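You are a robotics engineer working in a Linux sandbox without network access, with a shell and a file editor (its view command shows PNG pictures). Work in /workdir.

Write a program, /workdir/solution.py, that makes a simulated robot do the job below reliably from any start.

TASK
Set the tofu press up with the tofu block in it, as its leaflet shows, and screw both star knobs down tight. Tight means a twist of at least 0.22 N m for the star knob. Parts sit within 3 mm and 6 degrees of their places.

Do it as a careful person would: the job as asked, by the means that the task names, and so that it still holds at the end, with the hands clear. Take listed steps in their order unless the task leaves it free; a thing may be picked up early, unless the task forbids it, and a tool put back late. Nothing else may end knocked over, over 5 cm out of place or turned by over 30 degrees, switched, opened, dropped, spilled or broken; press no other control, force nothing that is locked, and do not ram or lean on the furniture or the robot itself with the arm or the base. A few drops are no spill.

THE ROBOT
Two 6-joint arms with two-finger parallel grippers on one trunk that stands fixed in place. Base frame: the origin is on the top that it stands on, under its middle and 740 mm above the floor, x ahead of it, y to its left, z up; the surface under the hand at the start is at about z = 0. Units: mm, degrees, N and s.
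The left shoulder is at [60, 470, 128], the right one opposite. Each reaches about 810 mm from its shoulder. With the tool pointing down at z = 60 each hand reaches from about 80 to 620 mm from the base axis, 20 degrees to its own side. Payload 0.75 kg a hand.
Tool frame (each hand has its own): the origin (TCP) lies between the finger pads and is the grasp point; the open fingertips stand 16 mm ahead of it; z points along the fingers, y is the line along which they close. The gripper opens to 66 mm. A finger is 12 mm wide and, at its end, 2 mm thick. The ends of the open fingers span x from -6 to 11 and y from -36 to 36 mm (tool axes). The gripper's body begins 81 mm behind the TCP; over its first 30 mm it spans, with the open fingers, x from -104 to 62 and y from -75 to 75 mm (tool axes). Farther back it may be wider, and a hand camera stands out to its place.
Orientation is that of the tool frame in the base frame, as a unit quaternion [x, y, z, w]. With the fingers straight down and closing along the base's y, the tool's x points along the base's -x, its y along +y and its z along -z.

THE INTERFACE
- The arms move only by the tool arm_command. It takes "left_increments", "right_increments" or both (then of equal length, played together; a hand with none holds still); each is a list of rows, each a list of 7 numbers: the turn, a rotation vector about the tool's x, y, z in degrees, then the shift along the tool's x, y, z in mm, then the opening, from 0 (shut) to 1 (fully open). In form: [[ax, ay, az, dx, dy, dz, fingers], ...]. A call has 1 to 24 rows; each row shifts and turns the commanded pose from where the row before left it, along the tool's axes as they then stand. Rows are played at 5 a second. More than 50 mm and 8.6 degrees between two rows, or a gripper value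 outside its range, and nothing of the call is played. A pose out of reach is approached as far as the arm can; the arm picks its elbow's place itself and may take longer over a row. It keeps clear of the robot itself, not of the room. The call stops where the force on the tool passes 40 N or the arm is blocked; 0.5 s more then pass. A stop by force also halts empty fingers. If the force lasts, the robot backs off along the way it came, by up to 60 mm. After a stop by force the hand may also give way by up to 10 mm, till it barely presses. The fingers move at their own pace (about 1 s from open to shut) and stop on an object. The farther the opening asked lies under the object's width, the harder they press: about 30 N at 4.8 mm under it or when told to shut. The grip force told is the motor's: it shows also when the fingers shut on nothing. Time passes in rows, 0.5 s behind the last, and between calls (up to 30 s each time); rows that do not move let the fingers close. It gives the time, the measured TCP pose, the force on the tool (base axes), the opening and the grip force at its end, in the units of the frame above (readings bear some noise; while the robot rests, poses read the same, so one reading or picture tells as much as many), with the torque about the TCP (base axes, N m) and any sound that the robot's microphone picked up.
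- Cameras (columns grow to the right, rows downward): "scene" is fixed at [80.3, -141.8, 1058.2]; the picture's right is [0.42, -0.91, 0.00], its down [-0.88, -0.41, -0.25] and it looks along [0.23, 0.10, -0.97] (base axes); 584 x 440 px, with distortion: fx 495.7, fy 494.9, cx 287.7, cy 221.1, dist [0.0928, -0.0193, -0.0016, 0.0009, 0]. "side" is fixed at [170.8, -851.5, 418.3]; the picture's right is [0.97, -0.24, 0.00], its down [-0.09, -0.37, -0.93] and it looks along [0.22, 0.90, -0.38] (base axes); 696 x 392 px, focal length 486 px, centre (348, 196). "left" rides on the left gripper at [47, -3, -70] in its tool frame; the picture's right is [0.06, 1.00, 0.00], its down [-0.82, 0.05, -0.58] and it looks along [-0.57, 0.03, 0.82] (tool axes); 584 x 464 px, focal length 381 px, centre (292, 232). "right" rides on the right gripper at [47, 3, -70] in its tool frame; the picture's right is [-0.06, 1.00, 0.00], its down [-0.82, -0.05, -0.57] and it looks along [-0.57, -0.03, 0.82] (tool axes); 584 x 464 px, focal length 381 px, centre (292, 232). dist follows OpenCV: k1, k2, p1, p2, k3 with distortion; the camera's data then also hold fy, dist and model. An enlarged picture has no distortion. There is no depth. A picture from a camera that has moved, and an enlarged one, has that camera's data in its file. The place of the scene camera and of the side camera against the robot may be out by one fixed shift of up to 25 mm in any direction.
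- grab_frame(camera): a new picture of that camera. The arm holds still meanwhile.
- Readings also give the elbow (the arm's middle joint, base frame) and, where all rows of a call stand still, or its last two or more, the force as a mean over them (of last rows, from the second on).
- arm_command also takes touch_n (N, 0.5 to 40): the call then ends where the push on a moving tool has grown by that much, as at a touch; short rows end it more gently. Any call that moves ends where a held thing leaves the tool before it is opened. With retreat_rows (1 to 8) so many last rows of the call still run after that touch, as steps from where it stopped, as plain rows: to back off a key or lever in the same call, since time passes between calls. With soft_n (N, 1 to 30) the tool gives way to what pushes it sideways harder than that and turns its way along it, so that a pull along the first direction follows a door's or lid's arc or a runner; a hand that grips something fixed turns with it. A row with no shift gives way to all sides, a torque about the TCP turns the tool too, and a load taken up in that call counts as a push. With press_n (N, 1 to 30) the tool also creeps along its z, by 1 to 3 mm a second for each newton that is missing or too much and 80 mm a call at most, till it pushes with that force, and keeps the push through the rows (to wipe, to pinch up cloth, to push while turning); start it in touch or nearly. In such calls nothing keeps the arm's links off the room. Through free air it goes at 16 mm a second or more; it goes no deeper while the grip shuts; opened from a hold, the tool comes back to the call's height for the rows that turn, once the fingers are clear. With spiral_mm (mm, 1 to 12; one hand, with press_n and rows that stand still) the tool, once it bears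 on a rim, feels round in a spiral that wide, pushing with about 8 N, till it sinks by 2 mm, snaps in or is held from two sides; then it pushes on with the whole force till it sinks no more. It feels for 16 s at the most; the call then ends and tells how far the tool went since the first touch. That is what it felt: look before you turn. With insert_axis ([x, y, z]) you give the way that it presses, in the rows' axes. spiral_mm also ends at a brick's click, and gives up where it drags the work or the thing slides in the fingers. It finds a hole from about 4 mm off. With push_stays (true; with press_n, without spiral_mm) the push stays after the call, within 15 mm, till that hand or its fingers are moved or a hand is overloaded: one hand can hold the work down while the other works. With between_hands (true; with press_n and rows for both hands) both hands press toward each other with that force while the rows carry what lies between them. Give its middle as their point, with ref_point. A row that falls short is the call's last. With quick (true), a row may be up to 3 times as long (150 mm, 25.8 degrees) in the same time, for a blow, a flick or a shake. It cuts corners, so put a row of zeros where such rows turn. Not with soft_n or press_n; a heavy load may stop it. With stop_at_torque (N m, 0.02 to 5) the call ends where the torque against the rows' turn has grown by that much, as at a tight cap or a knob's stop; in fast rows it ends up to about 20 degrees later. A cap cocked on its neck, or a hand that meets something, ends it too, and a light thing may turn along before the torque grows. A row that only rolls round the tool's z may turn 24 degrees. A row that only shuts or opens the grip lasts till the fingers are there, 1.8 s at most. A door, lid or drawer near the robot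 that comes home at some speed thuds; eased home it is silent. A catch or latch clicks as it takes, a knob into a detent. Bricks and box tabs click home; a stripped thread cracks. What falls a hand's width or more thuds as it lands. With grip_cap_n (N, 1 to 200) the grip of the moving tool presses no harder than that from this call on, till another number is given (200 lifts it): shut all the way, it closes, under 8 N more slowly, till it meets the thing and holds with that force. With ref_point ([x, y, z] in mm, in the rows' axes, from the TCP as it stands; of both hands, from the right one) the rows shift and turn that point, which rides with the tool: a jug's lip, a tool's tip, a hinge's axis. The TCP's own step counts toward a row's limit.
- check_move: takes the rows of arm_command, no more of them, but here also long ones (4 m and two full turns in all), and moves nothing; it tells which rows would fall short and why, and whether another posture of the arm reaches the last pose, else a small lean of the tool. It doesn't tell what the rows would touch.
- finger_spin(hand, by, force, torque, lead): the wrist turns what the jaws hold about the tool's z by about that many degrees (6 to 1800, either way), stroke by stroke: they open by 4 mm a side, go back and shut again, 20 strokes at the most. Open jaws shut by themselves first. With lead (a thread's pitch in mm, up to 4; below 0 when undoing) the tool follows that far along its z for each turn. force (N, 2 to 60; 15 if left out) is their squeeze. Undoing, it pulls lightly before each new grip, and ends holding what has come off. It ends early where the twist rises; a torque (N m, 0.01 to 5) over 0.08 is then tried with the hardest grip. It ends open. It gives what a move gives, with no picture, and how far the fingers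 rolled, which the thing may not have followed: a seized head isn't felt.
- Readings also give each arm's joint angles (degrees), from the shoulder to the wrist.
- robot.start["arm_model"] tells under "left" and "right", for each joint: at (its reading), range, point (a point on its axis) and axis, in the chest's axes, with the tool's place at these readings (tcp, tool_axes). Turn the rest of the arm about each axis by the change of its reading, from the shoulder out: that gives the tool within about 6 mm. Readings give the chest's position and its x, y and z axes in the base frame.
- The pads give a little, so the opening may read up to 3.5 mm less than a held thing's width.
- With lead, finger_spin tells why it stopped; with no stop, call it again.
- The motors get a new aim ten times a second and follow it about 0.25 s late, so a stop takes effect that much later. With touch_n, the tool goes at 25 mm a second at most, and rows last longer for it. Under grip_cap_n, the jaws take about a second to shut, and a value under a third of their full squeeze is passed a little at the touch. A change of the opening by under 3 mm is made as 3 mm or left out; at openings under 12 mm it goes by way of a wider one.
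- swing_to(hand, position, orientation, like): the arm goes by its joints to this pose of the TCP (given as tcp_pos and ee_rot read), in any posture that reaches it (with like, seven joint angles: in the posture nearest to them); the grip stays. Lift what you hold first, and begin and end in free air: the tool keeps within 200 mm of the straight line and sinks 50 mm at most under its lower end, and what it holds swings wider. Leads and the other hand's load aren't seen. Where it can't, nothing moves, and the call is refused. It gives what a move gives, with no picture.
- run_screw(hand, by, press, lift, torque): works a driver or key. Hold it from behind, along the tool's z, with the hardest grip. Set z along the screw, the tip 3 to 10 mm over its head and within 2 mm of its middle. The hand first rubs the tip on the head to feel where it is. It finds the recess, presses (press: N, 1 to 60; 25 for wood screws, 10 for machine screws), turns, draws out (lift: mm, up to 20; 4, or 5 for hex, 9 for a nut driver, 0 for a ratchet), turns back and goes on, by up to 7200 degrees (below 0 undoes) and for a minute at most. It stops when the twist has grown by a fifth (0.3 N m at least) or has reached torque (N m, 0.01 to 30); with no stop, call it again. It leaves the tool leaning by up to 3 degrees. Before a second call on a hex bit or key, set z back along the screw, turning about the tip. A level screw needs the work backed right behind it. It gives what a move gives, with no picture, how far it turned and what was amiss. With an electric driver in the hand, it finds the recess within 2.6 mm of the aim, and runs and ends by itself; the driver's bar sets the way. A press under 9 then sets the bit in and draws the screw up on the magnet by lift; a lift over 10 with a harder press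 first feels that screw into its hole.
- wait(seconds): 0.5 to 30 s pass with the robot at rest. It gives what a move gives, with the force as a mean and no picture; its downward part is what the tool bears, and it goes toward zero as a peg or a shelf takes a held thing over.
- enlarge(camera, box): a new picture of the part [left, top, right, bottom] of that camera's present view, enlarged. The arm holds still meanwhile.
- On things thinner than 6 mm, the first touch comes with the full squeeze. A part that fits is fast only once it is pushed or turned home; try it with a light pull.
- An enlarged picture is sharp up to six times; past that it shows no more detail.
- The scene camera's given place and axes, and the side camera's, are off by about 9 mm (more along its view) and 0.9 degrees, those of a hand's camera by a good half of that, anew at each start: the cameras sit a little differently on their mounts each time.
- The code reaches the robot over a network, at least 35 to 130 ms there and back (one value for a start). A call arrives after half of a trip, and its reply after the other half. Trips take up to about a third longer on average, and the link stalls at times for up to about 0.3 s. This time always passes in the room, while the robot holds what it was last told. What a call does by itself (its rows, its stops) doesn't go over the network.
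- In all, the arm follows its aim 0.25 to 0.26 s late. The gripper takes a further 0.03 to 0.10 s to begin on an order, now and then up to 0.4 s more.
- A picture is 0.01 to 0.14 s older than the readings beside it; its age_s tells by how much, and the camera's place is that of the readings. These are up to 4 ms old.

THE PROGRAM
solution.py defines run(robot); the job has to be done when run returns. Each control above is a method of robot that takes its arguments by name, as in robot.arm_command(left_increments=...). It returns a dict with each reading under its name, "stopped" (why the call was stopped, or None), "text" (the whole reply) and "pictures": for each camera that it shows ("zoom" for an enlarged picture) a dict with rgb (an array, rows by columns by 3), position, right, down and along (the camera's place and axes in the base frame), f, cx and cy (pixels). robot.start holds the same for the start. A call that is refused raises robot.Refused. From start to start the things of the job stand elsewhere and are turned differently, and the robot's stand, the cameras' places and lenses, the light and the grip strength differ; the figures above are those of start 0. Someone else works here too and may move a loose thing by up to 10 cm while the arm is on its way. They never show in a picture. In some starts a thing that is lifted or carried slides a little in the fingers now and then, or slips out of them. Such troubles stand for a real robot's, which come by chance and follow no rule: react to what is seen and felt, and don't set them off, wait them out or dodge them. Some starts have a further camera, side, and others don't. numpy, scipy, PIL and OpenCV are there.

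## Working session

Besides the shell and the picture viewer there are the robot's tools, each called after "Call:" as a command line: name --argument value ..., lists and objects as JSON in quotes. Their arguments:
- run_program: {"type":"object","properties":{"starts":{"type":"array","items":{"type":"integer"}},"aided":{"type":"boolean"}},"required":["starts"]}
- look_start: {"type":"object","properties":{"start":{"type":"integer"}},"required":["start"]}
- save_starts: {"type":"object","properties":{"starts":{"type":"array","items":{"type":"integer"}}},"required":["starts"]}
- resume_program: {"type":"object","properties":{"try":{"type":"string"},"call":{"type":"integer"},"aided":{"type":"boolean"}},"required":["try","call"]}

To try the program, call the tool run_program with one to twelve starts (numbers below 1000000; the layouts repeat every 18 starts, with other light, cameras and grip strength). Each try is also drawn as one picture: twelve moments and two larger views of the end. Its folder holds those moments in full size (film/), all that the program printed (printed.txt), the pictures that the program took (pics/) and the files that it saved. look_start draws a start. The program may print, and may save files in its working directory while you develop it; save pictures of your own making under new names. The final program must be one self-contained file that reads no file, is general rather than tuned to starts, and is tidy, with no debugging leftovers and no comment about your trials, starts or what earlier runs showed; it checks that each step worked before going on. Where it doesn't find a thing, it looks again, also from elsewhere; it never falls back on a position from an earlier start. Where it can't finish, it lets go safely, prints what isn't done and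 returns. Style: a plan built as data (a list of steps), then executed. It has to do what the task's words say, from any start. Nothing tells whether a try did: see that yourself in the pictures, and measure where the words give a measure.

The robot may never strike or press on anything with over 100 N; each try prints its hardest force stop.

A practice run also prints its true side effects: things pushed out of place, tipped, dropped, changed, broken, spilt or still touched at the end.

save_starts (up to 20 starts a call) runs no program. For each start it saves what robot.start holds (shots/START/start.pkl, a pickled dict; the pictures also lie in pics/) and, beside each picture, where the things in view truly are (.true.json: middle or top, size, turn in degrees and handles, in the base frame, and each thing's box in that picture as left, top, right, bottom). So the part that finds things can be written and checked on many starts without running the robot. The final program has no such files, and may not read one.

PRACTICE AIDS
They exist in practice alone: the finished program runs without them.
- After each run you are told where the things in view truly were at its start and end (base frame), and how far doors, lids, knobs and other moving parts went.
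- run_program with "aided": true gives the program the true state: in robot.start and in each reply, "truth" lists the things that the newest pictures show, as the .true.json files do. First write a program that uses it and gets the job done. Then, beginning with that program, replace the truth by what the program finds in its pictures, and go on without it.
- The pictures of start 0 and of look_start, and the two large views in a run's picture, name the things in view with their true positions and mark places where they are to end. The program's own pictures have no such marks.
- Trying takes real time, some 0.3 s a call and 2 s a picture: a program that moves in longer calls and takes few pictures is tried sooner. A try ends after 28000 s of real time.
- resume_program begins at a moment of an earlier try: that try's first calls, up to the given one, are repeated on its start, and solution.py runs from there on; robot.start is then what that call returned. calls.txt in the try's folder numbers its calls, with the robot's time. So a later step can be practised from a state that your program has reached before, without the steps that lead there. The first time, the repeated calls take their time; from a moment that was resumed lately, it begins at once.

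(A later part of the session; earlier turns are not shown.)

```bash
cd /workdir && cat src/h_handler.py
```

```text
# ---------------------------------------------------------------- taking and carrying parts

Hold = namedtuple("Hold", "cost arm grip local")
NO_HOLD = Hold(np.inf, None, None, None)
LIFT = 40.0
SWING = 84  # degrees; the hand can lean this far from one side to the other without touching the table
NO_CAP, GENTLE_CAPS = 200, (6.0, 6.6, 7.2, 7.8, 8.4)  # N; the gripper's friction takes about 2 N of it


def tool_in_part(grip, lean):
    """Pose of the tool in the part's frame; the lower corner of a leaning fingertip stays at the grip's height."""
    rot = pointing_down(grip.facing, lean)
    dip = max(-7.6 * rot[2, 0], 3.5 * rot[2, 0])
    return frame(rot, grip.tip + Z * dip - rot @ [0.5, 0, FINGERTIP] + heading(grip.facing) * 4 * np.tan(lean))


class Handler(Surveyor):
    def __init__(self, robot):
        super().__init__(robot)
        self.misses = []  # tool poses in which the fingers have failed to take a part
        self.origins = {}  # where each part was first taken from

    # ---- choosing how to hold a part

    def effort(self, arm, poses):
        """What it costs the arm to take these poses; infinite beyond its joints' reach."""
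        self.keep_in_touch()
        postures = [Posture(arm.shoulder, pose) for pose in poses]
        strain = max(posture.strain() for posture in postures)
        if strain > 1.05:
            return np.inf
        return 2 * max(strain, 0) ** 4 + 100 * max(strain - 0.98, 0) + 0.15 * postures[0].roll ** 2

    def crowding(self, arm, poses, gap, part):
        room = min(self.room(arm, pose, gap, [part], alone=True) for pose in poses)
        return np.inf if room < -1 else 3 * max(0.0, 1 - room / 16) ** 2 + 1.5 * max(0.0, 3.5 - room)

    def best_landing(self, arm, part, grip, local, seat, rise):
        """The best of the ways in which a part held like this can stand on the seat, as (cost, pose of the part)."""
        options = []
        for angle in range(0, 360, 15) if part.kind.round else (0, 180):
            turned = turned_about(seat, Z * angle * DEG, seat[:3, 3])
            poses = [shifted(turned @ local, Z * height) for height in (8 if part.kind is COLLAR else 0, rise)]
            options.append((self.effort(arm, poses), turned, poses))
        best = (np.inf, None)
        for effort, turned, poses in sorted(options, key=lambda option: option[0]):
            if effort < best[0]:
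                best = cheapest([best, (effort + self.crowding(arm, poses, grip.width + 8, part), turned)])
        return best

    def best_hold(self, part, seat, rise, arms=None, pose=None, choices=None):
        """The cheapest way to take the part from where it is, or from the given pose, and to put it on the seat."""
        pose, options = part.pose if pose is None else pose, []
        leans = range(-36, 49, 6) if part.kind.tilt else range(-30, 37, 6)
        for arm, grip, lean in itertools.product(arms or self.arms, choices or part.kind.grips, leans):
            local = tool_in_part(grip, lean * DEG)
            poses = [shifted(pose @ local @ grip.cant, Z * height) for height in (0, LIFT)]
            cost = grip.cost + (abs(lean) / 16) ** 1.5 * (1 if lean > 0 else 1.3) + self.effort(arm, poses)
            cost += sum(max(0.0, 3 - norm(step_between(tool, poses[0])[:3]) / (10 * DEG))
                        for miss, tool in self.misses if miss is part)
            options.append((cost, arm, grip, lean, local, poses))
        best, landed = NO_HOLD, {}
        for cost, arm, grip, lean, local, poses in sorted(options, key=lambda option: option[0]):
            if cost >= best.cost:
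                break
            key = (arm, lean, (part.kind.round and not part.kind.tilt) or id(grip))
            if key not in landed:
                landed[key] = self.best_landing(arm, part, grip, local, seat, rise)[0]
            cost += landed[key]
            if cost < best.cost:
                cost += self.crowding(arm, poses, min(FULL_GAP, grip.width + part.kind.spare), part)
            best = cheapest([best, Hold(cost, arm, grip, local)])
        return best

    def free_spots(self, part, arms):
        """Poses on the table that keep the part well clear of all else, the handiest for these arms first."""
        others = [Body(thing.shape, thing.pose) for thing in self.parts + self.fixtures if thing is not part]
        yaws = [0] if part.kind.round else range(0, 180, 45)
        spots = [flat(x, y, yaw * DEG) for x in range(110, 500, 30) for y in range(-300, 280, 30) for yaw in yaws]
        spots.sort(key=lambda spot: max(abs(norm(spot[:2, 3] - arm.shoulder[:2]) - 370) for arm in arms))
        return (spot for spot in spots if not self.taken(spot[:3, 3], self.scene, self.parts)
                and all(clearance(Body(part.shape, spot), other, 30) >= 30 for other in others))

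    def relay_spots(self, part):
        return self.free_spots(part, self.arms)

    def best_relay(self, part, seat, rise, worth):
        """A free spot to which one hand can bring the part for a better hold, as (hold for bringing it, spot)."""
        best = (worth, NO_HOLD, None)
        for spot in itertools.islice(self.relay_spots(part), 14):
            cost = self.best_hold(part, seat, rise, pose=spot).cost
            if cost < best[0]:
                first = self.best_hold(part, spot, LIFT)
                best = cheapest([best, (cost + 0.4 * first.cost, first, spot)])
        return best[1:]

    # ---- taking a part

    def inspect(self, arm, part, facing):
        """Looks at the part from some way off, and from another side where the first look fails."""
        target, size = apply(part.pose, Z * part.kind.height / 2), norm(np.subtract(*part.shape.bounds))
        for swings in ((0, 40, -40), (90, -90, 135, -135, 180)):
            poses = self.viewpoints(arm, target, facing, swings, (62, 48, 78, 36), (200 + 0.6 * size, 280 + 0.6 * size))
            for pose in itertools.islice(poses, 1):
                self.travel(arm, pose, within=12)
                if self.look(arm, part):
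                    return True
                if part.fallen:
                    part.loosen(ASKEW)
                    if self.look(arm, part, least=0.65):
                        return True
        return False

    def steer(self, arm, goal, heights):
        """Comes straight down by stages, so that each one works off the error of the last."""
        for height in heights:
            reply = self.follow(arm, [shifted(goal(), Z * height)], stride=7)
            if reply["stopped"] or (height > 5 and arm.force[2] > BEARING + 6):
                raise Setback("the " + arm.name + " hand met something on its way down")

    def play_in_grip(self, arm, slide):
        """How far the held part may have moved between the pads, as a covariance; slide is in mm and degrees."""
        carry = lever(arm.held.pose[:3, 3] - arm.pose[:3, 3]) @ np.kron(np.eye(2), arm.pose[:3, :3])
        sizes = np.array([0.3 * DEG, DEG, 0.3 * DEG, 1, 0.15, 1]) * slide
        return carry @ np.diag(sizes ** 2) @ carry.T

    def squeeze(self, arm):
        """The grip force once the fingers have come to rest, as the mean of two readings."""
        return np.mean([self.play(arm, [self.row(arm)] * rows)[arm.name + "_grip_force"] for rows in (3, 1)])

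    def shut_on(self, arm, part, grip):
        """Shuts the fingers and, where they meet the part's width, lets the part ride on the hand."""
        soft = part.kind is TOFU
        for cap in GENTLE_CAPS if soft else [NO_CAP]:
            self.set_fingers(arm, 0, grip_cap_n=cap)
            if not soft or self.squeeze(arm) > 5.1:
                break
        self.note("  grip", part.name, arm.gap, cap, (inverse(arm.pose) @ part.pose)[:3, 3], arm.force)
        if not max(0.8, grip.width - (15 if soft else 5)) < arm.gap < grip.width + 2.5:
            self.leave(arm, grip.width + part.kind.spare)
            raise Setback("the fingers missed the " + part.name)
        arm.held, arm.grip, arm.held_gap = part, grip, arm.gap
        if soft:
            part.shape = tofu_shape(arm.gap + 0.3)

    def reach_for(self, part, hold):
        """Brings the open fingers round the part."""
        arm, kind = hold.arm, part.kind

        def goal():
            return part.pose @ hold.local @ hold.grip.cant

        above = kind.height - hold.grip.tip[2]
        self.travel(arm, shifted(goal(), Z * (above + 25)))
        part.loosen(spread(0, 0.5, 1.0, 0))
        if not self.look(arm, part):
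            part.found = part.parent is self.base
            raise Setback("the " + part.name + " is not where it was")
        self.set_fingers(arm, hold.grip.width + kind.spare)
        self.settle(arm, shifted(goal(), Z * (above + 8)), within=1.5, rounds=4)
        self.steer(arm, goal, [height for height in (22, 14, 8, 4, 1) if height < above + 4])
        self.settle(arm, goal(), within=1.0, rounds=6)
        if norm(arm.pose[:3, 3] - goal()[:3, 3]) > 4.5:
            self.note("  NOTE short", arm.pose[:3, 3] - goal()[:3, 3], arm.force, goal()[:3, 3], arm.shoulder)
            raise Setback("the " + arm.name + " hand does not get down to the " + part.name)

    def take(self, part, hold):
        arm = hold.arm
        self.misses.append((part, part.pose @ hold.local @ hold.grip.cant))
        self.reach_for(part, hold)
        part.fallen = True
        self.shut_on(arm, part, hold.grip)
        self.misses.pop()
        self.origins.setdefault(part, part.pose)
        part.fallen = part.kind.tilt > 0
        local = hold.grip.cant @ inverse(arm.pose) @ part.pose
        local[1, 3] = inverse(hold.local)[1, 3]
        part.put(arm.pose @ local, spread(1.5, 8 if part.kind is KNOB else 1.5, 1.0, 1.0), arm)
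        self.rise(arm, LIFT)
        self.clear_press(arm)
        self.check_load(arm)

    def clear_press(self, arm):
        """Draws the hand straight up until it and its load are over the rods, where they are at the press."""
        for _ in range(12):
            points = arm.held.outline_points() if arm.held else apply(arm.pose, [(0, 0, FINGERTIP)])
            local = apply(inverse(self.base.pose), points)
            inside = np.all(np.abs(local[:, :2]) < (112, 70), axis=1)
            if not inside.any() or local[:, 2].min() > ROD_TOP + 8:
                break
            self.rise(arm, 15)

    def check_load(self, arm, wholes=None):
        """Measures how the part now sits in the fingers; wholes gives a picture for each camera that is to look."""
        part = arm.held
        views = [self.close_up(camera, whole, part.outline_points(), 45)
                 for camera, whole in (wholes or {arm: self.view(arm)}).items()]
        for slide, enough, shares in ((1.2, all, (0.55, 0.4)), (6, any, (0.55, 0.7))):
            part.loosen(self.play_in_grip(arm, slide))
            if enough([self.observe(part, view, least, self.play_in_grip(arm, slide + 4))
                       for view, least in zip(views, shares)]):
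                self.note("  load", (inverse(arm.pose) @ part.pose)[:3, 3], round(tilt_of(part.pose) / DEG, 1), arm.gap)
                return
        raise Setback("the " + part.name + " has shifted in the fingers")

    def fetch(self, parts, seat, rise):
        """Gets one of the parts into a hand that can put it on the seat, by way of the table if need be."""
        for _ in range(3):
            _, hold, part = cheapest((hold.cost, hold, part) for part in parts
                                     for hold in [self.best_hold(part, seat, rise)])
            goal = (seat, rise)
            if hold.cost > (3.5 if part.kind.round else 10 if part.kind is TOFU else 5.5):
                for each in sorted(parts, key=lambda each: norm(each.pose[:3, 3] - seat[:3, 3])):
                    first, spot = self.best_relay(each, seat, rise, hold.cost - 1.0)
                    if first.arm:
                        hold, part, goal = first, each, (spot, LIFT)
                        break
            if not hold.arm:
                break
            self.park(self.other(hold.arm))
            if not self.inspect(hold.arm, part, yaw_of(part.pose) + hold.grip.facing):
                part.found, part.fallen = False, part.fallen or part in self.origins
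                raise Setback("the " + part.name + " is not where it was")
            hold = self.best_hold(part, *goal, arms=[hold.arm])
            if hold.arm:
                self.note("hold", part.name, hold.arm.name, round(hold.cost, 2), hold.grip.tip, hold.grip.facing / DEG, "lean", round(-np.arcsin(hold.local[2, 0]) / DEG), "cant" * bool(hold.grip.cant[1, 2]), "" if goal[0] is seat else ("relay", goal[0][:2, 3]))
                self.take(part, hold)
                if goal[0] is seat:
                    return hold.arm
                self.put_down(hold.arm, goal[0])
        raise Setback("no hand can take the " + parts[0].name + " to its place")

    # ---- setting a part down

    def bring(self, arm, seat, rise):
        """Carries the held part over its seat; gives a function for the tool pose that would seat it."""
        part = arm.held
        _, turned = self.best_landing(arm, part, arm.grip, inverse(part.local), seat(), rise)
        if turned is None:
            raise Setback("the " + part.name + " sits awkwardly in the fingers")
        twist, closing = inverse(seat()) @ turned, (turned @ inverse(part.local))[:3, 1]

        def goal():
            pose = seat() @ twist @ inverse(part.local)
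            if part.kind.round:
                pose = turned_about(pose, Z * np.cross(pose[:3, 1], closing)[2], seat()[:3, 3])
            return pose

        self.travel(arm, shifted(goal(), Z * rise))
        return goal

    def lower(self, arm, goal, depth):
        """Lets the tool down in small steps to this height over the goal, or until the held part bears."""
        lag = 0.0
        while lag < 18 and arm.force[2] < BEARING:
            step = step_between(arm.pose, goal())
            if -step[5] < depth + 0.5 or (-step[5] < 1.2 and lag > 3):
                break
            sideways = step[3:5] * max(0.0, 1 - 0.6 / (norm(step[3:5]) + 1e-6))
            before = arm.pose[2, 3]
            self.follow(arm, [moved(arm.pose, np.r_[0.5 * step[:3], sideways, -2.0])], stride=2)
            lag = max(0.0, lag + 2 - (before - arm.pose[2, 3]))
            self.note("  down", arm.pose[:3, 3] - goal()[:3, 3], arm.force, round(lag, 1))

    def hover(self, arm, goal):
        """Centres the held part just over its goal; where it touches down off centre, it is lifted, not dragged."""
        for count in range(40):
            step = step_between(arm.pose, goal())
            aside, height = max(norm(step[3:5]), 50 * norm(step[:3])), -step[5]
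            touching = height < 1.2 or arm.force[2] > BEARING - 2
            if height < 3.8 and aside < 0.5 + 0.015 * count + 0.5 * touching:
                break
            if touching:
                self.rise(arm, 12)
            else:
                down = np.clip(height - 2.6, 0, 1.5) if aside < 1.5 or height > 7 else 0.0
                self.follow(arm, [moved(arm.pose, np.r_[0.7 * step[:5], -down])], stride=10)
        self.note("  NOTE hover", count, step / [DEG, DEG, DEG, 1, 1, 1], arm.force)

    def touch_down(self, arm, goal, depth=-2.0):
        self.settle(arm, shifted(goal(), Z * 3), within=1.0, rounds=6)
        self.lower(arm, goal, depth)

    def leave(self, arm, gap):
        """Opens the fingers a little, draws the hand up, and then opens them fully."""
        if arm.held:
            arm.release()
        self.set_fingers(arm, gap)
        self.rise(arm, 45)
        self.set_fingers(arm, FULL_GAP, grip_cap_n=NO_CAP)

    def put_down(self, arm, spot):
        part, goal = arm.held, self.bring(arm, lambda: spot, LIFT)
        self.check_load(arm)
        self.steer(arm, goal, (20, 9, 4))
        self.touch_down(arm, goal)
        self.leave(arm, arm.grip.width + part.kind.spare)
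        part.put(flat(*part.pose[:2, 3], yaw_of(part.pose), spot[2, 3]), spread(0.3, 3, 4, 0.5))

    def stand_up(self, part):
        """Turns a part that lies on its side or its head toward upright, as far as a hand can, and finds it again."""
        kind = part.kind
        righted = resting(kind, turn(-Y * min(kind.tilt, SWING) * DEG))
        spots = [spot @ righted for arm in self.arms for spot in itertools.islice(self.free_spots(part, [arm]), 3)]
        poses = [part.pose @ flat(0, 0, 2 * np.pi * k / kind.symmetry) for k in range(kind.symmetry)]
        _, spot, part.local = cheapest((self.best_hold(part, spot, LIFT, pose=pose).cost, spot, pose)
                                       for spot, pose in itertools.product(spots, poses))
        self.put_down(self.fetch([part], spot, LIFT), spot)
        part.found = False
        self.park_both()
        self.survey()

    def unload(self, arm):
        """Sets whatever the hand holds down by feel, where it first lay or on a free spot."""
        part = arm.held
        _, spot = cheapest((self.best_landing(arm, part, arm.grip, inverse(part.local), spot, LIFT)[0], spot)
                           for spot in [self.origins[part], *itertools.islice(self.free_spots(part, [arm]), 40)])
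        goal = self.bring(arm, lambda: spot, LIFT)
        self.steer(arm, goal, [22])
        self.lower(arm, goal, -2)
        self.leave(arm, arm.grip.width + 12)
        part.loosen(spread(1, 5, 6, 3))
        part.fallen = True
```

```bash
cd /workdir && cat src/i_job.py src/k_plan.py
```

```text
# ---------------------------------------------------------------- putting the parts into the press

Step = namedtuple("Step", "action words kind rod height", defaults=(None, 0, 0))
BOARD_SEAT, KNOB_SEAT, KNOB_ON_TIP = 73.6, 119.6, 127.5
THREADED = (BOARD, COLLAR, SLEEVE, KNOB)


class Builder(Handler):
    def __init__(self, robot):
        super().__init__(robot)
        self.seated = {}  # for each part that has its place, the step that put it there
        self.misfits = []

    def loose(self, kind):
        """The parts of this kind that wait for their place; where none of them is upright, one is stood up first."""
        for _ in range(4):
            parts = [part for part in self.parts if part.name == kind.name and part not in self.seated]
            upright = [part for part in parts if part.kind is kind]
            if upright:
                return [part for part in upright if part.parent is self.base] or upright
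            if not parts:
                raise Setback("no " + kind.name + " is in sight")
            self.stand_up(parts[0])
        raise Setback("the " + kind.name + " does not stay upright")

    def seat_of(self, step):
        return self.base.pose @ flat(step.rod * ROD_AT, 0, z=step.height)

    def relay_spots(self, part):
        """The board may also change hands lying crosswise on the tofu."""
        on_tofu = part.kind is BOARD and any(below.kind is TOFU for below in self.seated)
        return itertools.chain([self.base.pose @ flat(0, 0, np.pi / 2, BOARD_SEAT)] * on_tofu,
                               super().relay_spots(part))

    def error_of(self, part, step):
        """How far the part is from its seat: sideways and upward in mm, turned and tilted in degrees."""
        local = inverse(self.seat_of(step)) @ part.pose
        yaw = 0.0 if part.kind.round else abs(wrap(yaw_of(local), np.pi))
        return norm(local[:2, 3]), local[2, 3], yaw / DEG, tilt_of(local) / DEG

    def post_watch(self, arm):
        """The cameras that can tell where the held part is over the press: the other hand's helps with large parts."""
        other, part = self.other(arm), arm.held
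        pose = None if part.kind.round else self.vantage(other, [part, self.base], part.pose[:3, 3] - Z * 25)
        if pose is None:
            return [arm] if part.kind.round else [self.scene, arm]
        self.travel(other, pose, within=12)
        return [other, arm]

    def watch(self, arm, parts, target):
        pose = self.vantage(arm, parts, target)
        if pose is None:
            raise Setback("the " + arm.name + " hand has no view of the press")
        self.travel(arm, pose, within=12)

    def board_sink(self):
        """How far the board lies under its seat at each rod."""
        local = inverse(self.base.pose) @ self.board.pose
        return {rod: BOARD_SEAT - local[2, 3] + local[0, 2] * rod * ROD_AT for rod in (1, -1)}

    def landmarks(self):
        return [self.base, self.board] if self.board in self.seated else [self.base]

    def sight(self, arm, cameras, rods=()):
        """Measures the press, the ends of these rods and the held part."""
        wholes, results = {camera: self.view(camera) for camera in cameras}, []
        for board in self.landmarks()[1:]:
            board.loosen(spread(0.1, 0.1, 0.2, 0.3))
        for camera, whole in wholes.items():
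            results += [self.observe(part, whole, least=0.45) for part in self.landmarks() if self.shows(part, whole)]
            if rods:
                points = apply(self.base.pose, [(rod * ROD_AT, 0, z) for rod in rods for z in (ROD_TOP, ROD_TOP - 50)])
                view = self.close_up(camera, whole, points, 30)
                results += [self.observe(self.base, view)] if self.shows(self.base, view) else []
        if results and not any(results):
            raise Setback("the base is not where it was")
        if arm.held:
            self.check_load(arm, wholes)

    def sits_right(self, part, step, slack=0.0):
        """The limit widens each time the part has missed it, toward what the job allows."""
        aside, above, turned, tilted = self.error_of(part, step)
        slack = min(slack + 0.2 * self.misfits.count(part), 0.8)
        limit = 2.3 if part.kind in THREADED else (2.0 if part.kind is TOFU else 1.7) + slack
        return aside < limit and abs(above) < 2.6 and turned < 4 and tilted < 4

    def measure_seated(self, camera, part):
        whole = self.view(camera)
        if self.shows(self.base, whole):
            self.observe(self.base, whole, least=0.45)
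        return self.observe(part, self.close_up(camera, whole, part.outline_points(), 30), near=spread(3, 3, 5, 4))

    def confirm(self, arm, part, step, cameras):
        """Looks whether the part has its place in the press, and from more sides while that is in doubt."""
        seat = self.seat_of(step)
        local = inverse(seat) @ part.pose
        if part.kind in THREADED:
            part.put(seat @ flat(0, 0, yaw_of(local)), spread(1.0, 1.5, 0.7, 1.5), self.base)
        else:
            part.put(seat @ flat(*local[:2, 3], yaw_of(local)), spread(0.6, 1.5, 2, 0.6), self.base)
        self.base.loosen(spread(0, 0.3, 0.7, 0))
        seen, enough = self.measure_seated(cameras[0], part), 1 if part.kind.round else 2
        target, distance = seat[:3, 3] + Z * part.kind.height / 2, 210 if part.kind.round else 330
        for swings in ((0, 30, -30), (70, 100, 50), (-70, -100, -50)):
            if seen >= enough and self.sits_right(part, step):
                break
            self.park(self.other(arm))
            poses = self.viewpoints(arm, target, bearing(arm.shoulder, target), swings, (62, 48, 75),
                                    (distance, distance + 60))
            for pose in itertools.islice(poses, 1):
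                self.travel(arm, pose, within=12)
                seen += self.measure_seated(arm, part)
        self.note("CONFIRM", part.name, seen, np.array(self.error_of(part, step)), (inverse(seat) @ part.pose)[:2, 3])
        if not seen or not self.sits_right(part, step):
            self.misfits.append(part)
            part.found, part.fallen = bool(seen), not seen
            raise Setback("the " + part.name + " does not sit right")
        self.seated[part] = step

    def check_below(self, cameras):
        """Looks whether the part laid last still has its place, now that what lay on it has been taken up again."""
        for part, step in list(self.seated.items())[-1:]:
            part.loosen(spread(0, 1, 2, 0))
            seen = [self.measure_seated(camera, part) for camera in cameras]
            self.note("CONFIRM below", part.name, seen, np.array(self.error_of(part, step)))
            if not any(seen) or not self.sits_right(part, step, 0.5):
                del self.seated[part]
                raise Setback("the " + part.name + " has been dragged off its place", back_to=step)

    def centre(self, arm, goal, cameras):
        """Brings the held part to just over its seat, until the pictures too show it there."""
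        self.sight(arm, cameras)
        for _ in range(4):
            self.hover(arm, goal)
            self.sight(arm, cameras)
            self.note("  NOTE seen", step_between(arm.pose, goal()) / [DEG, DEG, DEG, 1, 1, 1])
            if norm(step_between(arm.pose, goal())[3:5]) < 0.9:
                break
        if arm.pose[2, 3] > goal()[2, 3] + 8:
            raise Setback("the " + arm.held.name + " does not get down to its place")

    def lay(self, step):
        """Lets the pan, the grid or the tofu go just over its seat, so that it drags nothing along."""
        below = max([BASE_TOP + 5] + [part.local[2, 3] + part.kind.height for part in self.seated])
        rise = below - step.height + 16
        arm = self.fetch(self.loose(step.kind), self.seat_of(step), rise)
        part, goal = arm.held, self.bring(arm, lambda: self.seat_of(step), rise)
        cameras = self.post_watch(arm)
        self.sight(arm, cameras)
        if part in self.misfits:
            self.check_below(cameras)
        self.settle(arm, shifted(goal(), Z * (rise - 9)), within=1.0, rounds=6)
        self.sight(arm, cameras)
        self.steer(arm, goal, [height for height in (28, 20, 14, 9) if height < rise - 12])
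        self.centre(arm, goal, cameras)
        self.leave(arm, arm.grip.width + 10)
        self.confirm(arm, part, step, cameras)

    def thread(self, step):
        """Slides the board, a collar or a sleeve down the rods, or sets a knob on its rod."""
        travel = ROD_TOP - step.height
        arm = self.fetch(self.loose(step.kind), self.seat_of(step), travel + 12)
        part, goal = arm.held, self.bring(arm, lambda: self.seat_of(step), travel + 12)
        rods = [step.rod] if step.rod else [1, -1]
        cameras = self.post_watch(arm)
        self.sight(arm, cameras, rods)
        for _ in range(4):
            self.settle(arm, shifted(goal(), Z * (travel + 9)), within=1.5, rounds=4)
            self.sight(arm, cameras, rods)
            self.steer(arm, goal, [travel + 5])
            self.settle(arm, shifted(goal(), Z * (travel + 2.5)), within=0.9, rounds=6)
            self.note("  over", step_between(shifted(goal(), Z * travel), arm.pose) / [DEG, DEG, DEG, 1, 1, 1])
            self.lower(arm, goal, travel - 6)
            self.note("  then", np.array(self.error_of(part, step)), arm.force)
            if self.error_of(part, step)[1] > travel - 3:
                self.play(arm, [self.row(arm)] * 3, spiral_mm=4, **self.pressing(arm, 2))
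                self.note("  felt", np.array(self.error_of(part, step)), arm.force, self.heights())
                if self.error_of(part, step)[1] < min(4, travel - 10):
                    self.rise(arm, 12)
            self.base.loosen(spread(0, 0.2, 0.5, 0))
            self.sight(arm, cameras, rods)
            self.note("  now", np.array(self.error_of(part, step)))
            if self.error_of(part, step)[1] < travel - 3:
                break
            self.rise(arm, 12)
        else:
            raise Setback("the " + part.name + " does not go on")
        self.steer(arm, goal, np.arange(self.error_of(part, step)[1] - 7, 6 if part.kind is BOARD else 3, -7))
        if part.kind is BOARD:
            self.centre(arm, goal, cameras)
        elif part.kind is KNOB:
            self.lower(arm, goal, -1.5)
        else:
            self.touch_down(arm, goal, 2 if part.kind is COLLAR else -1.5)
        self.note("  slid", np.array(self.error_of(part, step)), arm.force)
        self.leave(arm, arm.grip.width + 12)
        self.confirm(arm, part, step, cameras)


# ---------------------------------------------------------------- the plan

ATTEMPTS = 7


class Job(Fitter):
    def clear_hands(self):
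        for arm in self.arms:
            if not arm.held and arm.pose[2, 3] < 200:
                self.rise(arm, 40)
            self.clear_press(arm)
        for arm in self.arms:
            if arm.held:
                self.park(self.other(arm))
                self.unload(arm)
            self.set_fingers(arm, FULL_GAP, grip_cap_n=NO_CAP)
        self.park_both()

    def recover(self):
        """Frees the hands, takes them out of sight and looks afresh at all that is not yet in the press."""
        self.clear_hands()
        self.review([part for part in self.parts if part is not self.leaflet and part.parent is not self.base])

    def get_ready(self, step):
        self.wake()

    def stand_back(self, step):
        self.clear_hands()

    def carry_out(self, plan):
        """Does the steps in turn, each again after a setback; gives those left undone and the last setback."""
        at, setbacks, trouble, shaken = 0, Counter(), None, False
        while at < len(plan) and setbacks[at] < ATTEMPTS:
            try:
                self.mark(at, plan[at], shaken)
                if shaken:
                    self.recover()
                plan[at].action(self, plan[at])
                at, shaken = at + 1, False
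            except Exception as error:
                self.note("Setback:", error if isinstance(error, Setback) else traceback.format_exc(-3))
                setbacks[at] += 1
                trouble = error if isinstance(error, Setback) else Setback(repr(error))
                at, shaken = plan.index(trouble.back_to or plan[at]), True
        return plan[at:], trouble

    def give_up(self):
        """Sets down what the hands hold and takes them away; failing that, opens them just over what lies below."""
        try:
            self.clear_hands()
        except Exception:
            for arm in self.arms:
                if arm.held:
                    self.follow(arm, [shifted(arm.pose, -Z * arm.pose[2, 3])], stride=5, touch_n=6)
                self.leave(arm, FULL_GAP)


PLAN = [
    Step(Job.get_ready, "find the parts"),
    Step(Job.lay, "put the drip pan into the frame", PAN, 0, 20),
    Step(Job.lay, "put the draining grid into the pan", GRID, 0, 23.6),
    Step(Job.lay, "put the tofu on the grid", TOFU, 0, 31.6),
    Step(Job.thread, "put the pressing board on the rods", BOARD, 0, BOARD_SEAT),
    Step(Job.thread, "put a steel collar on the first rod", COLLAR, 1, 87.6),
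    Step(Job.thread, "put a steel collar on the second rod", COLLAR, -1, 87.6),
    Step(Job.thread, "put a spacer sleeve on the first rod", SLEEVE, 1, 95.6),
    Step(Job.thread, "put a spacer sleeve on the second rod", SLEEVE, -1, 95.6),
    Step(Job.thread, "put a star knob on the first rod", KNOB, 1, KNOB_ON_TIP),
    Step(Job.run_down, "run the first knob down to its sleeve", KNOB, 1, KNOB_SEAT),
    Step(Job.thread, "put a star knob on the second rod", KNOB, -1, KNOB_ON_TIP),
    Step(Job.run_down, "run the second knob down to its sleeve", KNOB, -1, KNOB_SEAT),
    Step(Job.tighten, "screw the first knob tight", KNOB, 1, KNOB_SEAT),
    Step(Job.tighten, "screw the second knob tight", KNOB, -1, KNOB_SEAT),
    Step(Job.stand_back, "take the hands away"),
]


def run(robot):
    job = Job(robot)
    undone, trouble = job.carry_out(PLAN)
    if undone:
        print(f"Stopped: {trouble}. Not done: " + "; ".join(step.words for step in undone) + ".")
            job.give_up()
    else:
        print("The press is set up with the tofu in it, and both star knobs are tight.")
```

```bash
cd /workdir && cat src/j_knobs.py; cat exp/t_drop.py; cat mk.py final.py
```

```text
# ---------------------------------------------------------------- screwing the knobs down

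THREAD_PITCH, NOTCH, KNOB_GAP = 1.25, 36 * DEG, 56
SNUG, FIRM, TIGHT = 0.16, 0.37, 0.46  # N m as the wrist reads them, which is with its own friction
HELD_DOWN = 2.8  # mm; the tofu springs back from twice as much
NUDGES = [((52, 16, 26), np.outer([-8.5, -2], X)), ((-52, 16, 26), np.outer([8.5, 2], X)),
          ((0, 0, 24), np.outer([7.5, -7.5, 7.5, 0], Y))]  # where on the board the open fingers go, and how they shift

Stroke = namedtuple("Stroke", "cost hold angle hands")


class Fitter(Builder):
    def knob_on(self, rod):
        return next(part for part, step in self.seated.items() if part.kind is KNOB and step.rod == rod)

    def strokes(self, arm, knob):
        """The turns that the arm can give the knob, the best first; each has its hold at the anticlockwise end."""
        options = []
        for lean in range(0, 31, 6):
            holds = [Hold(0, arm, grip, tool_in_part(grip, lean * DEG)) for grip in KNOB.grips[::-1]]
            hands = [Body(hand_shape(KNOB_GAP), knob.pose @ hold.local) for hold in holds]
            postures = [Posture(arm.shoulder, hand.pose) for hand in hands]
            free = [posture.strain() < 0.97 and self.room(arm, posture.tool, 54, [knob], alone=True) > 8
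                    for posture in postures]
            for first, count in itertools.product(range(10), range(1, 7)):
                way = np.arange(first, first + count + 1) % 10
                if all(free[k] for k in way) and np.all(np.diff([postures[k].roll for k in way]) > 0):
                    cost = lean / 12 + 6 / count + max(postures[k].strain() for k in way) ** 4
                    options.append(Stroke(cost, holds[first], count * NOTCH, [hands[k] for k in way]))
        return sorted(options, key=lambda stroke: stroke.cost)

    def wind(self, arm, axis, angle, shift=np.zeros(3), **options):
        """Turns the tool clockwise about the upright line through a point, which meanwhile shifts by so much."""
        count = int(abs(angle) / (7.5 * DEG)) + 1
        poses = [shifted(turned_about(arm.pose, -Z * angle * share, axis), shift * share)
                 for share in np.linspace(0, 1, count + 1)[1:]]
        return self.follow(arm, poses, **options)

    def track_knob(self, arm, knob):
        """Measures the knob on its rod, and with it where the press now stands."""
        whole = self.view(arm)
        for part in self.landmarks():
            part.loosen(spread(0, 0.5, 1.0, 0) if part is self.base else spread(0.2, 0.2, 0.3, 0.7))
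            if self.shows(part, whole):
                self.observe(part, whole, least=0.45)
        view, start, near = self.close_up(arm, whole, knob.outline_points(), 30), knob.pose, spread(1, 12, 2, 2)
        if self.observe(knob, view, near=near):
            return
        for (least, play), angle in itertools.product(((0.55, 2), (0.4, 0.3)), (24, -24, 0)):
            knob.put(start @ flat(0, 0, angle * DEG), spread(0.7, 12, 0.5, play), self.base)
            if self.observe(knob, view, least, near):
                return
        raise Setback("the star knob is not where it was")

    def pull_tight(self, arm, knob, steps):
        """Turns the gripped knob on by small steps; says whether it bore the full twist, or all that the grip gives."""
        peak = 0.0
        for _ in range(steps):
            self.wind(arm, knob.pose[:3, 3], 2 * DEG)
            peak = max(peak, -arm.twist)
            self.note("    pull", round(arm.gap, 1), round(arm.twist, 2))
            if peak > TIGHT or (peak > FIRM and -arm.twist < peak - 0.18):
                return True
        return False

    def grip_knob(self, arm):
        self.set_fingers(arm, 0)
        if abs(arm.gap - KNOB.grips[0].width + 2.5) > 3:
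            self.note("  NOTE gap", arm.gap, arm.force)
            self.set_fingers(arm, KNOB_GAP)
            raise Setback("the fingers missed the star knob")

    def turn_once(self, arm, knob, angle):
        """Grips the knob, turns it once and lets go; gives the angle turned and whether the knob has stopped."""
        self.grip_knob(arm)
        start, axis = arm.pose, knob.pose[:3, 3]
        drift = (axis - apply(self.stand, knob.local[:3, 3])) * [1, 1, 0]
        shift = -unit(drift) * np.clip(0.4 * (norm(drift) - 4), 0, 3) - Z * THREAD_PITCH * angle / (2 * np.pi)
        if angle > 0:
            reply = self.wind(arm, axis, angle, shift, stop_at_torque=SNUG, **self.pressing(arm, 2))
            self.note("  NOTE after", step_between(start, arm.pose)[3:], arm.force, reply["stopped"])
            stopped = bool(reply["stopped"] or -arm.twist > SNUG) and self.pull_tight(arm, knob, 20)
        else:
            stopped = self.wind(arm, axis, angle, shift)["stopped"]
        turned = wrap(yaw_of(start) - yaw_of(arm.pose) - angle / 2) + angle / 2
        self.note("  turned", round(turned / DEG), stopped, round(arm.twist, 2), "other", self.other(arm).force[2], round(self.other(arm).pose[2, 3], 1), "z", round(knob.local[2, 3], 1), "base", self.base.pose[:2, 3], round(yaw_of(self.base.pose) / DEG, 1), self.heights())
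        self.set_fingers(arm, KNOB_GAP)
        self.note("  NOTE open", step_between(start, arm.pose)[3:], arm.force)
        local = flat(np.sign(knob.local[0, 3]) * ROD_AT, 0, yaw_of(knob.local) - turned,
                     knob.local[2, 3] - THREAD_PITCH * turned / (2 * np.pi))
        knob.put(self.base.pose @ local, spread(0.7, 5, 0.3, 0.7), self.base)
        return turned, stopped

    def screw(self, knob, stroke, sense, height):
        """Turns the knob down past this height, or up where the sense is -1; says whether it stopped before."""
        hold, angle = stroke.hold, sense * stroke.angle
        arm, facing = hold.arm, yaw_of(knob.local) + min(angle, 0)

        def goal():
            spin = facing + wrap(yaw_of(knob.local) - facing, NOTCH)
            return frame(self.base.pose[:3, :3] @ turn(Z * spin), knob.pose[:3, 3]) @ hold.local

        self.note("stroke", arm.name, angle / DEG, "lean", -np.arcsin(hold.local[2, 0]) / DEG)
        self.travel(arm, shifted(goal(), Z * 35))
        self.track_knob(arm, knob)
        self.set_fingers(arm, KNOB_GAP)
        self.steer(arm, goal, (20, 10, 3))
        for _ in range(int(12 * 2 * np.pi / abs(angle))):
            self.track_knob(arm, knob)
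            if (height - knob.local[2, 3]) * angle > 0:
                return False
            self.settle(arm, goal(), within=1.0, rounds=5)
            turned, stopped = self.turn_once(arm, knob, angle)
            if stopped:
                return True
            self.wind(arm, knob.pose[:3, 3], wrap(yaw_of(arm.pose) - yaw_of(goal()) + turned) - turned)
        raise Setback("the star knob does not follow its thread")

    def run_down(self, step):
        """Brings the knob to just over its sleeve, from above or, where it has gone too far, from below."""
        knob = self.knob_on(step.rod)
        for sense, height in ((-1, KNOB_SEAT + 0.6), (1, KNOB_SEAT + 1.6)):
            if (knob.local[2, 3] - height) * sense > 0.4:
                stroke = cheapest(stroke for arm in self.arms for stroke in self.strokes(arm, knob))
                if stroke is None:
                    raise Setback("no hand can turn the star knob")
                self.park(self.other(stroke.hold.arm))
                self.screw(knob, stroke, sense, height)
                self.leave(stroke.hold.arm, KNOB_GAP)
        if abs(knob.local[2, 3] - KNOB_SEAT - 1) > 1.6:
            raise Setback("the star knob sticks on its rod")

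    def pressing_poses(self, arm, rod):
        """Where the shut fingers can bear on the board's handle, away from this rod, as (cost, pose), best first."""
        tips = finger_shape(0).corners
        spot = apply(self.base.pose, (-rod * 28, 0, BOARD_SEAT + BOARD.height))
        axis = apply(self.base.pose, X * rod * ROD_AT)
        options = []
        for toward, lean, roll in itertools.product(range(0, 360, 20), (14, 24, 34, 44, 52), range(0, 360, 30)):
            rot = pointing_down(toward * DEG, lean * DEG) @ turn(Z * roll * DEG)
            pose = frame(rot, spot - rot @ tips[(tips @ rot[2]).argmin()])
            near = np.linalg.norm(apply(pose, hand_shape(0).cloud)[:, :2] - axis[:2], axis=1).min()
            effort = self.effort(arm, [pose, shifted(pose, Z * LIFT)])
            options.append((effort + max(0, 115 - near) / 6 + lean / 30, pose))
        for cost, pose in sorted(options, key=lambda option: option[0]):
            if cost < np.inf and self.room(arm, shifted(pose, -Z * HELD_DOWN), 0, [self.board], alone=True) > 9:
                yield cost, pose

    def teamwork(self, knob, rod):
        """The best stroke of one hand on the knob together with a pose in which the other holds the board down."""
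        best = (np.inf, None, None)
        for arm in self.arms:
            strokes = self.strokes(arm, knob)
            for cost, pose in itertools.islice(self.pressing_poses(self.other(arm), rod), 150):
                if not strokes or cost + strokes[0].cost >= best[0]:
                    break
                helper = Body(hand_shape(0), pose)
                apart = functools.cache(lambda hand: self.apart(arm, hand, helper))
                for stroke in itertools.takewhile(lambda stroke: cost + stroke.cost < best[0], strokes):
                    room = min(map(apart, stroke.hands))
                    if room > 8:
                        best = cheapest([best, (cost + stroke.cost + 2 * max(0, 1 - room / 30), stroke, pose)])
        if best[1] is None:
            raise Setback("the hands cannot both get at the press")
        self.note("team", best[1].hold.arm.name, round(best[0], 1))
        return best[1:]

    def gauge(self, arm):
        """Measures the board's height; gives how far it lies under its seat at each rod."""
        whole = self.view(arm)
        self.base.loosen(spread(0, 0.2, 0.5, 0))
        self.board.loosen(spread(0.8, 0.2, 0.4, 2.5))
        if not (self.observe(self.base, whole, least=0.45) and self.observe(self.board, whole, least=0.45)):
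            raise Setback("the press is not where it was")
        return self.board_sink()

    def hold_board(self, arm, pose, rod):
        """Presses the board down with one hand, under the other's eye; says whether it gave way at this rod."""
        watcher, local = self.other(arm), inverse(self.base.pose) @ pose

        def goal():
            return self.base.pose @ local

        self.park(watcher)
        self.set_fingers(arm, 0)
        self.travel(arm, shifted(goal(), Z * LIFT))
        self.sight(arm, [arm])
        self.watch(watcher, [self.board, self.base], self.board.pose[:3, 3])
        untouched = self.gauge(watcher)
        self.steer(arm, goal, (20, 10, 5))
        self.settle(arm, shifted(goal(), Z * 3), rounds=5)
        for _ in range(30):
            sink = {end: depth - max(untouched[end], 0.0) for end, depth in self.gauge(watcher).items()}
            self.note("  NOTE press", np.array(list(sink.values())), arm.pose[:3, 3] - goal()[:3, 3], arm.force, (inverse(self.base.pose) @ self.board.pose @ flat(0, 0))[:2, 3], self.heights())
            if sink[rod] > HELD_DOWN or sink[-rod] > max(sink[rod], 0) + 3 or arm.force[2] > BEARING:
                break
            self.follow(arm, [shifted(arm.pose, -Z * 1.5)])
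        return sink[rod] > HELD_DOWN / 2

    def nudge(self, arm, point):
        """Moves the tool sideways to the point, or until it is resisted."""
        for _ in range(10):
            way = (point - arm.pose[:3, 3]) * [1, 1, 0.3]
            if norm(way[:2]) < 1.2 or arm.force[:2] @ unit(way[:2]) < -BEARING:
                break
            self.follow(arm, [shifted(arm.pose, unit(way) * min(norm(way), 3))])

    def free_board(self):
        """Nudges the board's handle from all sides, so that it drops off the shoulders under the rods' threads."""
        self.clear_hands()
        for tip, shifts in NUDGES:
            hold = self.best_hold(self.board, self.board.pose, LIFT, choices=grips([tip], (0, 180), 6))
            if hold.arm:
                self.note("hold nudge", hold.arm.name, round(hold.cost, 2), hold.grip.facing / DEG, "lean", round(-np.arcsin(hold.local[2, 0]) / DEG))
                self.park(self.other(hold.arm))
                self.reach_for(self.board, hold)
                for shift in shifts:
                    self.nudge(hold.arm, apply(self.board.pose, hold.local[:3, 3] + shift))
                self.rise(hold.arm, 45)

    def tighten(self, step):
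        """Screws the knob tight while the other hand holds the board down, and tries it again with the board let go."""
        knob = self.knob_on(step.rod)
        self.run_down(step)
        stroke, pose = self.teamwork(knob, step.rod)
        arm, helper = stroke.hold.arm, self.other(stroke.hold.arm)
        if not self.hold_board(helper, pose, step.rod):
            self.free_board()
            raise Setback("the board catches on a rod")
        stopped = self.screw(knob, stroke, 1, KNOB_SEAT - 1.5)
        self.rise(helper, 30)
        if stopped:
            self.grip_knob(arm)
            stopped = self.pull_tight(arm, knob, 8)
        self.leave(arm, KNOB_GAP)
        self.track_knob(arm, knob)
        self.park_both()
        self.set_fingers(helper, FULL_GAP)
        self.note("  NOTE tight", stopped, knob.local[2, 3], self.heights())
        if not stopped or knob.local[2, 3] > KNOB_SEAT + 2:
            raise Setback("the star knob is not tight on its seat")
def things(g):
    r=g.robot.grab_frame(camera='scene');t=r['truth'];return t['things'] if isinstance(t,dict) else t
def report(g,part,tag):
    c=apply(part.pose,Z*part.kind.height/2)
    x=min([x for x in things(g) if x['name']==part.name],key=lambda x:norm(c-x['centre']))
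    g.note('@',tag,part.name,'found',part.found,'tilt',part.kind.tilt,'true',x['tilt'],'off',(x['centre']-c).round(),'at',c.round(),'call',g.robot.n,'cpu',round(time.process_time()))
def drop(g,part,rnd):
    hold=g.best_hold(part,part.pose,LIFT);arm=hold.arm
    g.park(g.other(arm))
    if not g.inspect(arm,part,yaw_of(part.pose)+hold.grip.facing): part.found=False;raise Setback('moved')
    hold=g.best_hold(part,part.pose,LIFT,arms=[arm]);g.take(part,hold)
    g.rise(arm,rnd.uniform(0,50))
    way=heading(rnd.uniform(0,7))
    g.follow(arm,[turned_about(arm.pose,np.cross(Z,way)*rnd.uniform(15,35)*DEG,arm.pose[:3,3])])
    arm.release();part.found=False;part.fallen=True
    g.set_fingers(arm,66)
def carry_from(g,first):
    if not first: g.wake()
    rnd=np.random.default_rng(int(abs(g.base.pose[0,3])*10))
    for i,part in enumerate([p for p in g.inventory if p.kind in (KNOB,SLEEVE)]):
        if time.process_time()>600: break
        if first:
            if part.found: continue
            part.fallen=True
        else:
            for k in range(3):
                try: drop(g,part,rnd);break
                except Setback as e: g.note('drop setback',e);g.recover()
            g.clear_hands()
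            pickle.dump((1,dict(snapshot(g),v2=1)),open(f'state{i}.pkl','wb'))
        g.recover();report(g,part,'after drop')
        for k in range(5):
            if not part.kind.tilt or not part.found or time.process_time()>700: break
            try: g.stand_up(part)
            except Setback as e: g.note('@ Setback',e);g.recover()
            report(g,part,' after turn')
    return [],None
"""mk.py [run_dir step] [extra files]: builds the dev program, resuming from a saved state if given."""
import sys,subprocess,base64,zlib,pickle
a=sys.argv[1:];extra=[x for x in a if x.endswith('.py')];a=[x for x in a if x not in extra]
subprocess.run(['python3','build.py','exp/dev.py','exp/run.py']+extra,check=True)
import textwrap
k=open('src/k_plan.py').read();k=textwrap.dedent(k[k.index('    def carry_out'):k.index('    def give_up')])
s=open('solution.py').read().replace('CARRY=None','CARRY=%r'%k);open('solution.py','w').write(s)
if a:
    raw=open(f'runs/{a[0]}/state{a[1]}.pkl','rb').read()
    s=open('solution.py').read().replace('RESUME=None','RESUME=%r'%base64.b64encode(zlib.compress(raw)).decode());open('solution.py','w').write(s)
    print('resume try',a[0],'call',pickle.loads(raw)[1]['n'])
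"""Builds the clean solution.py: the sources without the development notes."""
import ast,glob,re
src=''.join(open(f).read() for f in sorted(glob.glob('/workdir/src/*.py')))
drop=set()
for n in ast.walk(ast.parse(src)):
    if isinstance(n,ast.Expr) and isinstance(n.value,ast.Call) and isinstance(n.value.func,ast.Attribute) and n.value.func.attr in('note','trace','mark'):
        drop|=set(range(n.lineno-1,n.end_lineno))
src='\n'.join(l for i,l in enumerate(src.split('\n')) if i not in drop)
src=re.sub(r'\n{4,}','\n\n\n',src)
src=re.sub(r'([^\n])\n(# -{20,})',r'\1\n\n\n\2',src)
compile(src,'s','exec');open('/workdir/solution.py','w').write(src)
print(len(src.split('\n')),'lines')
```

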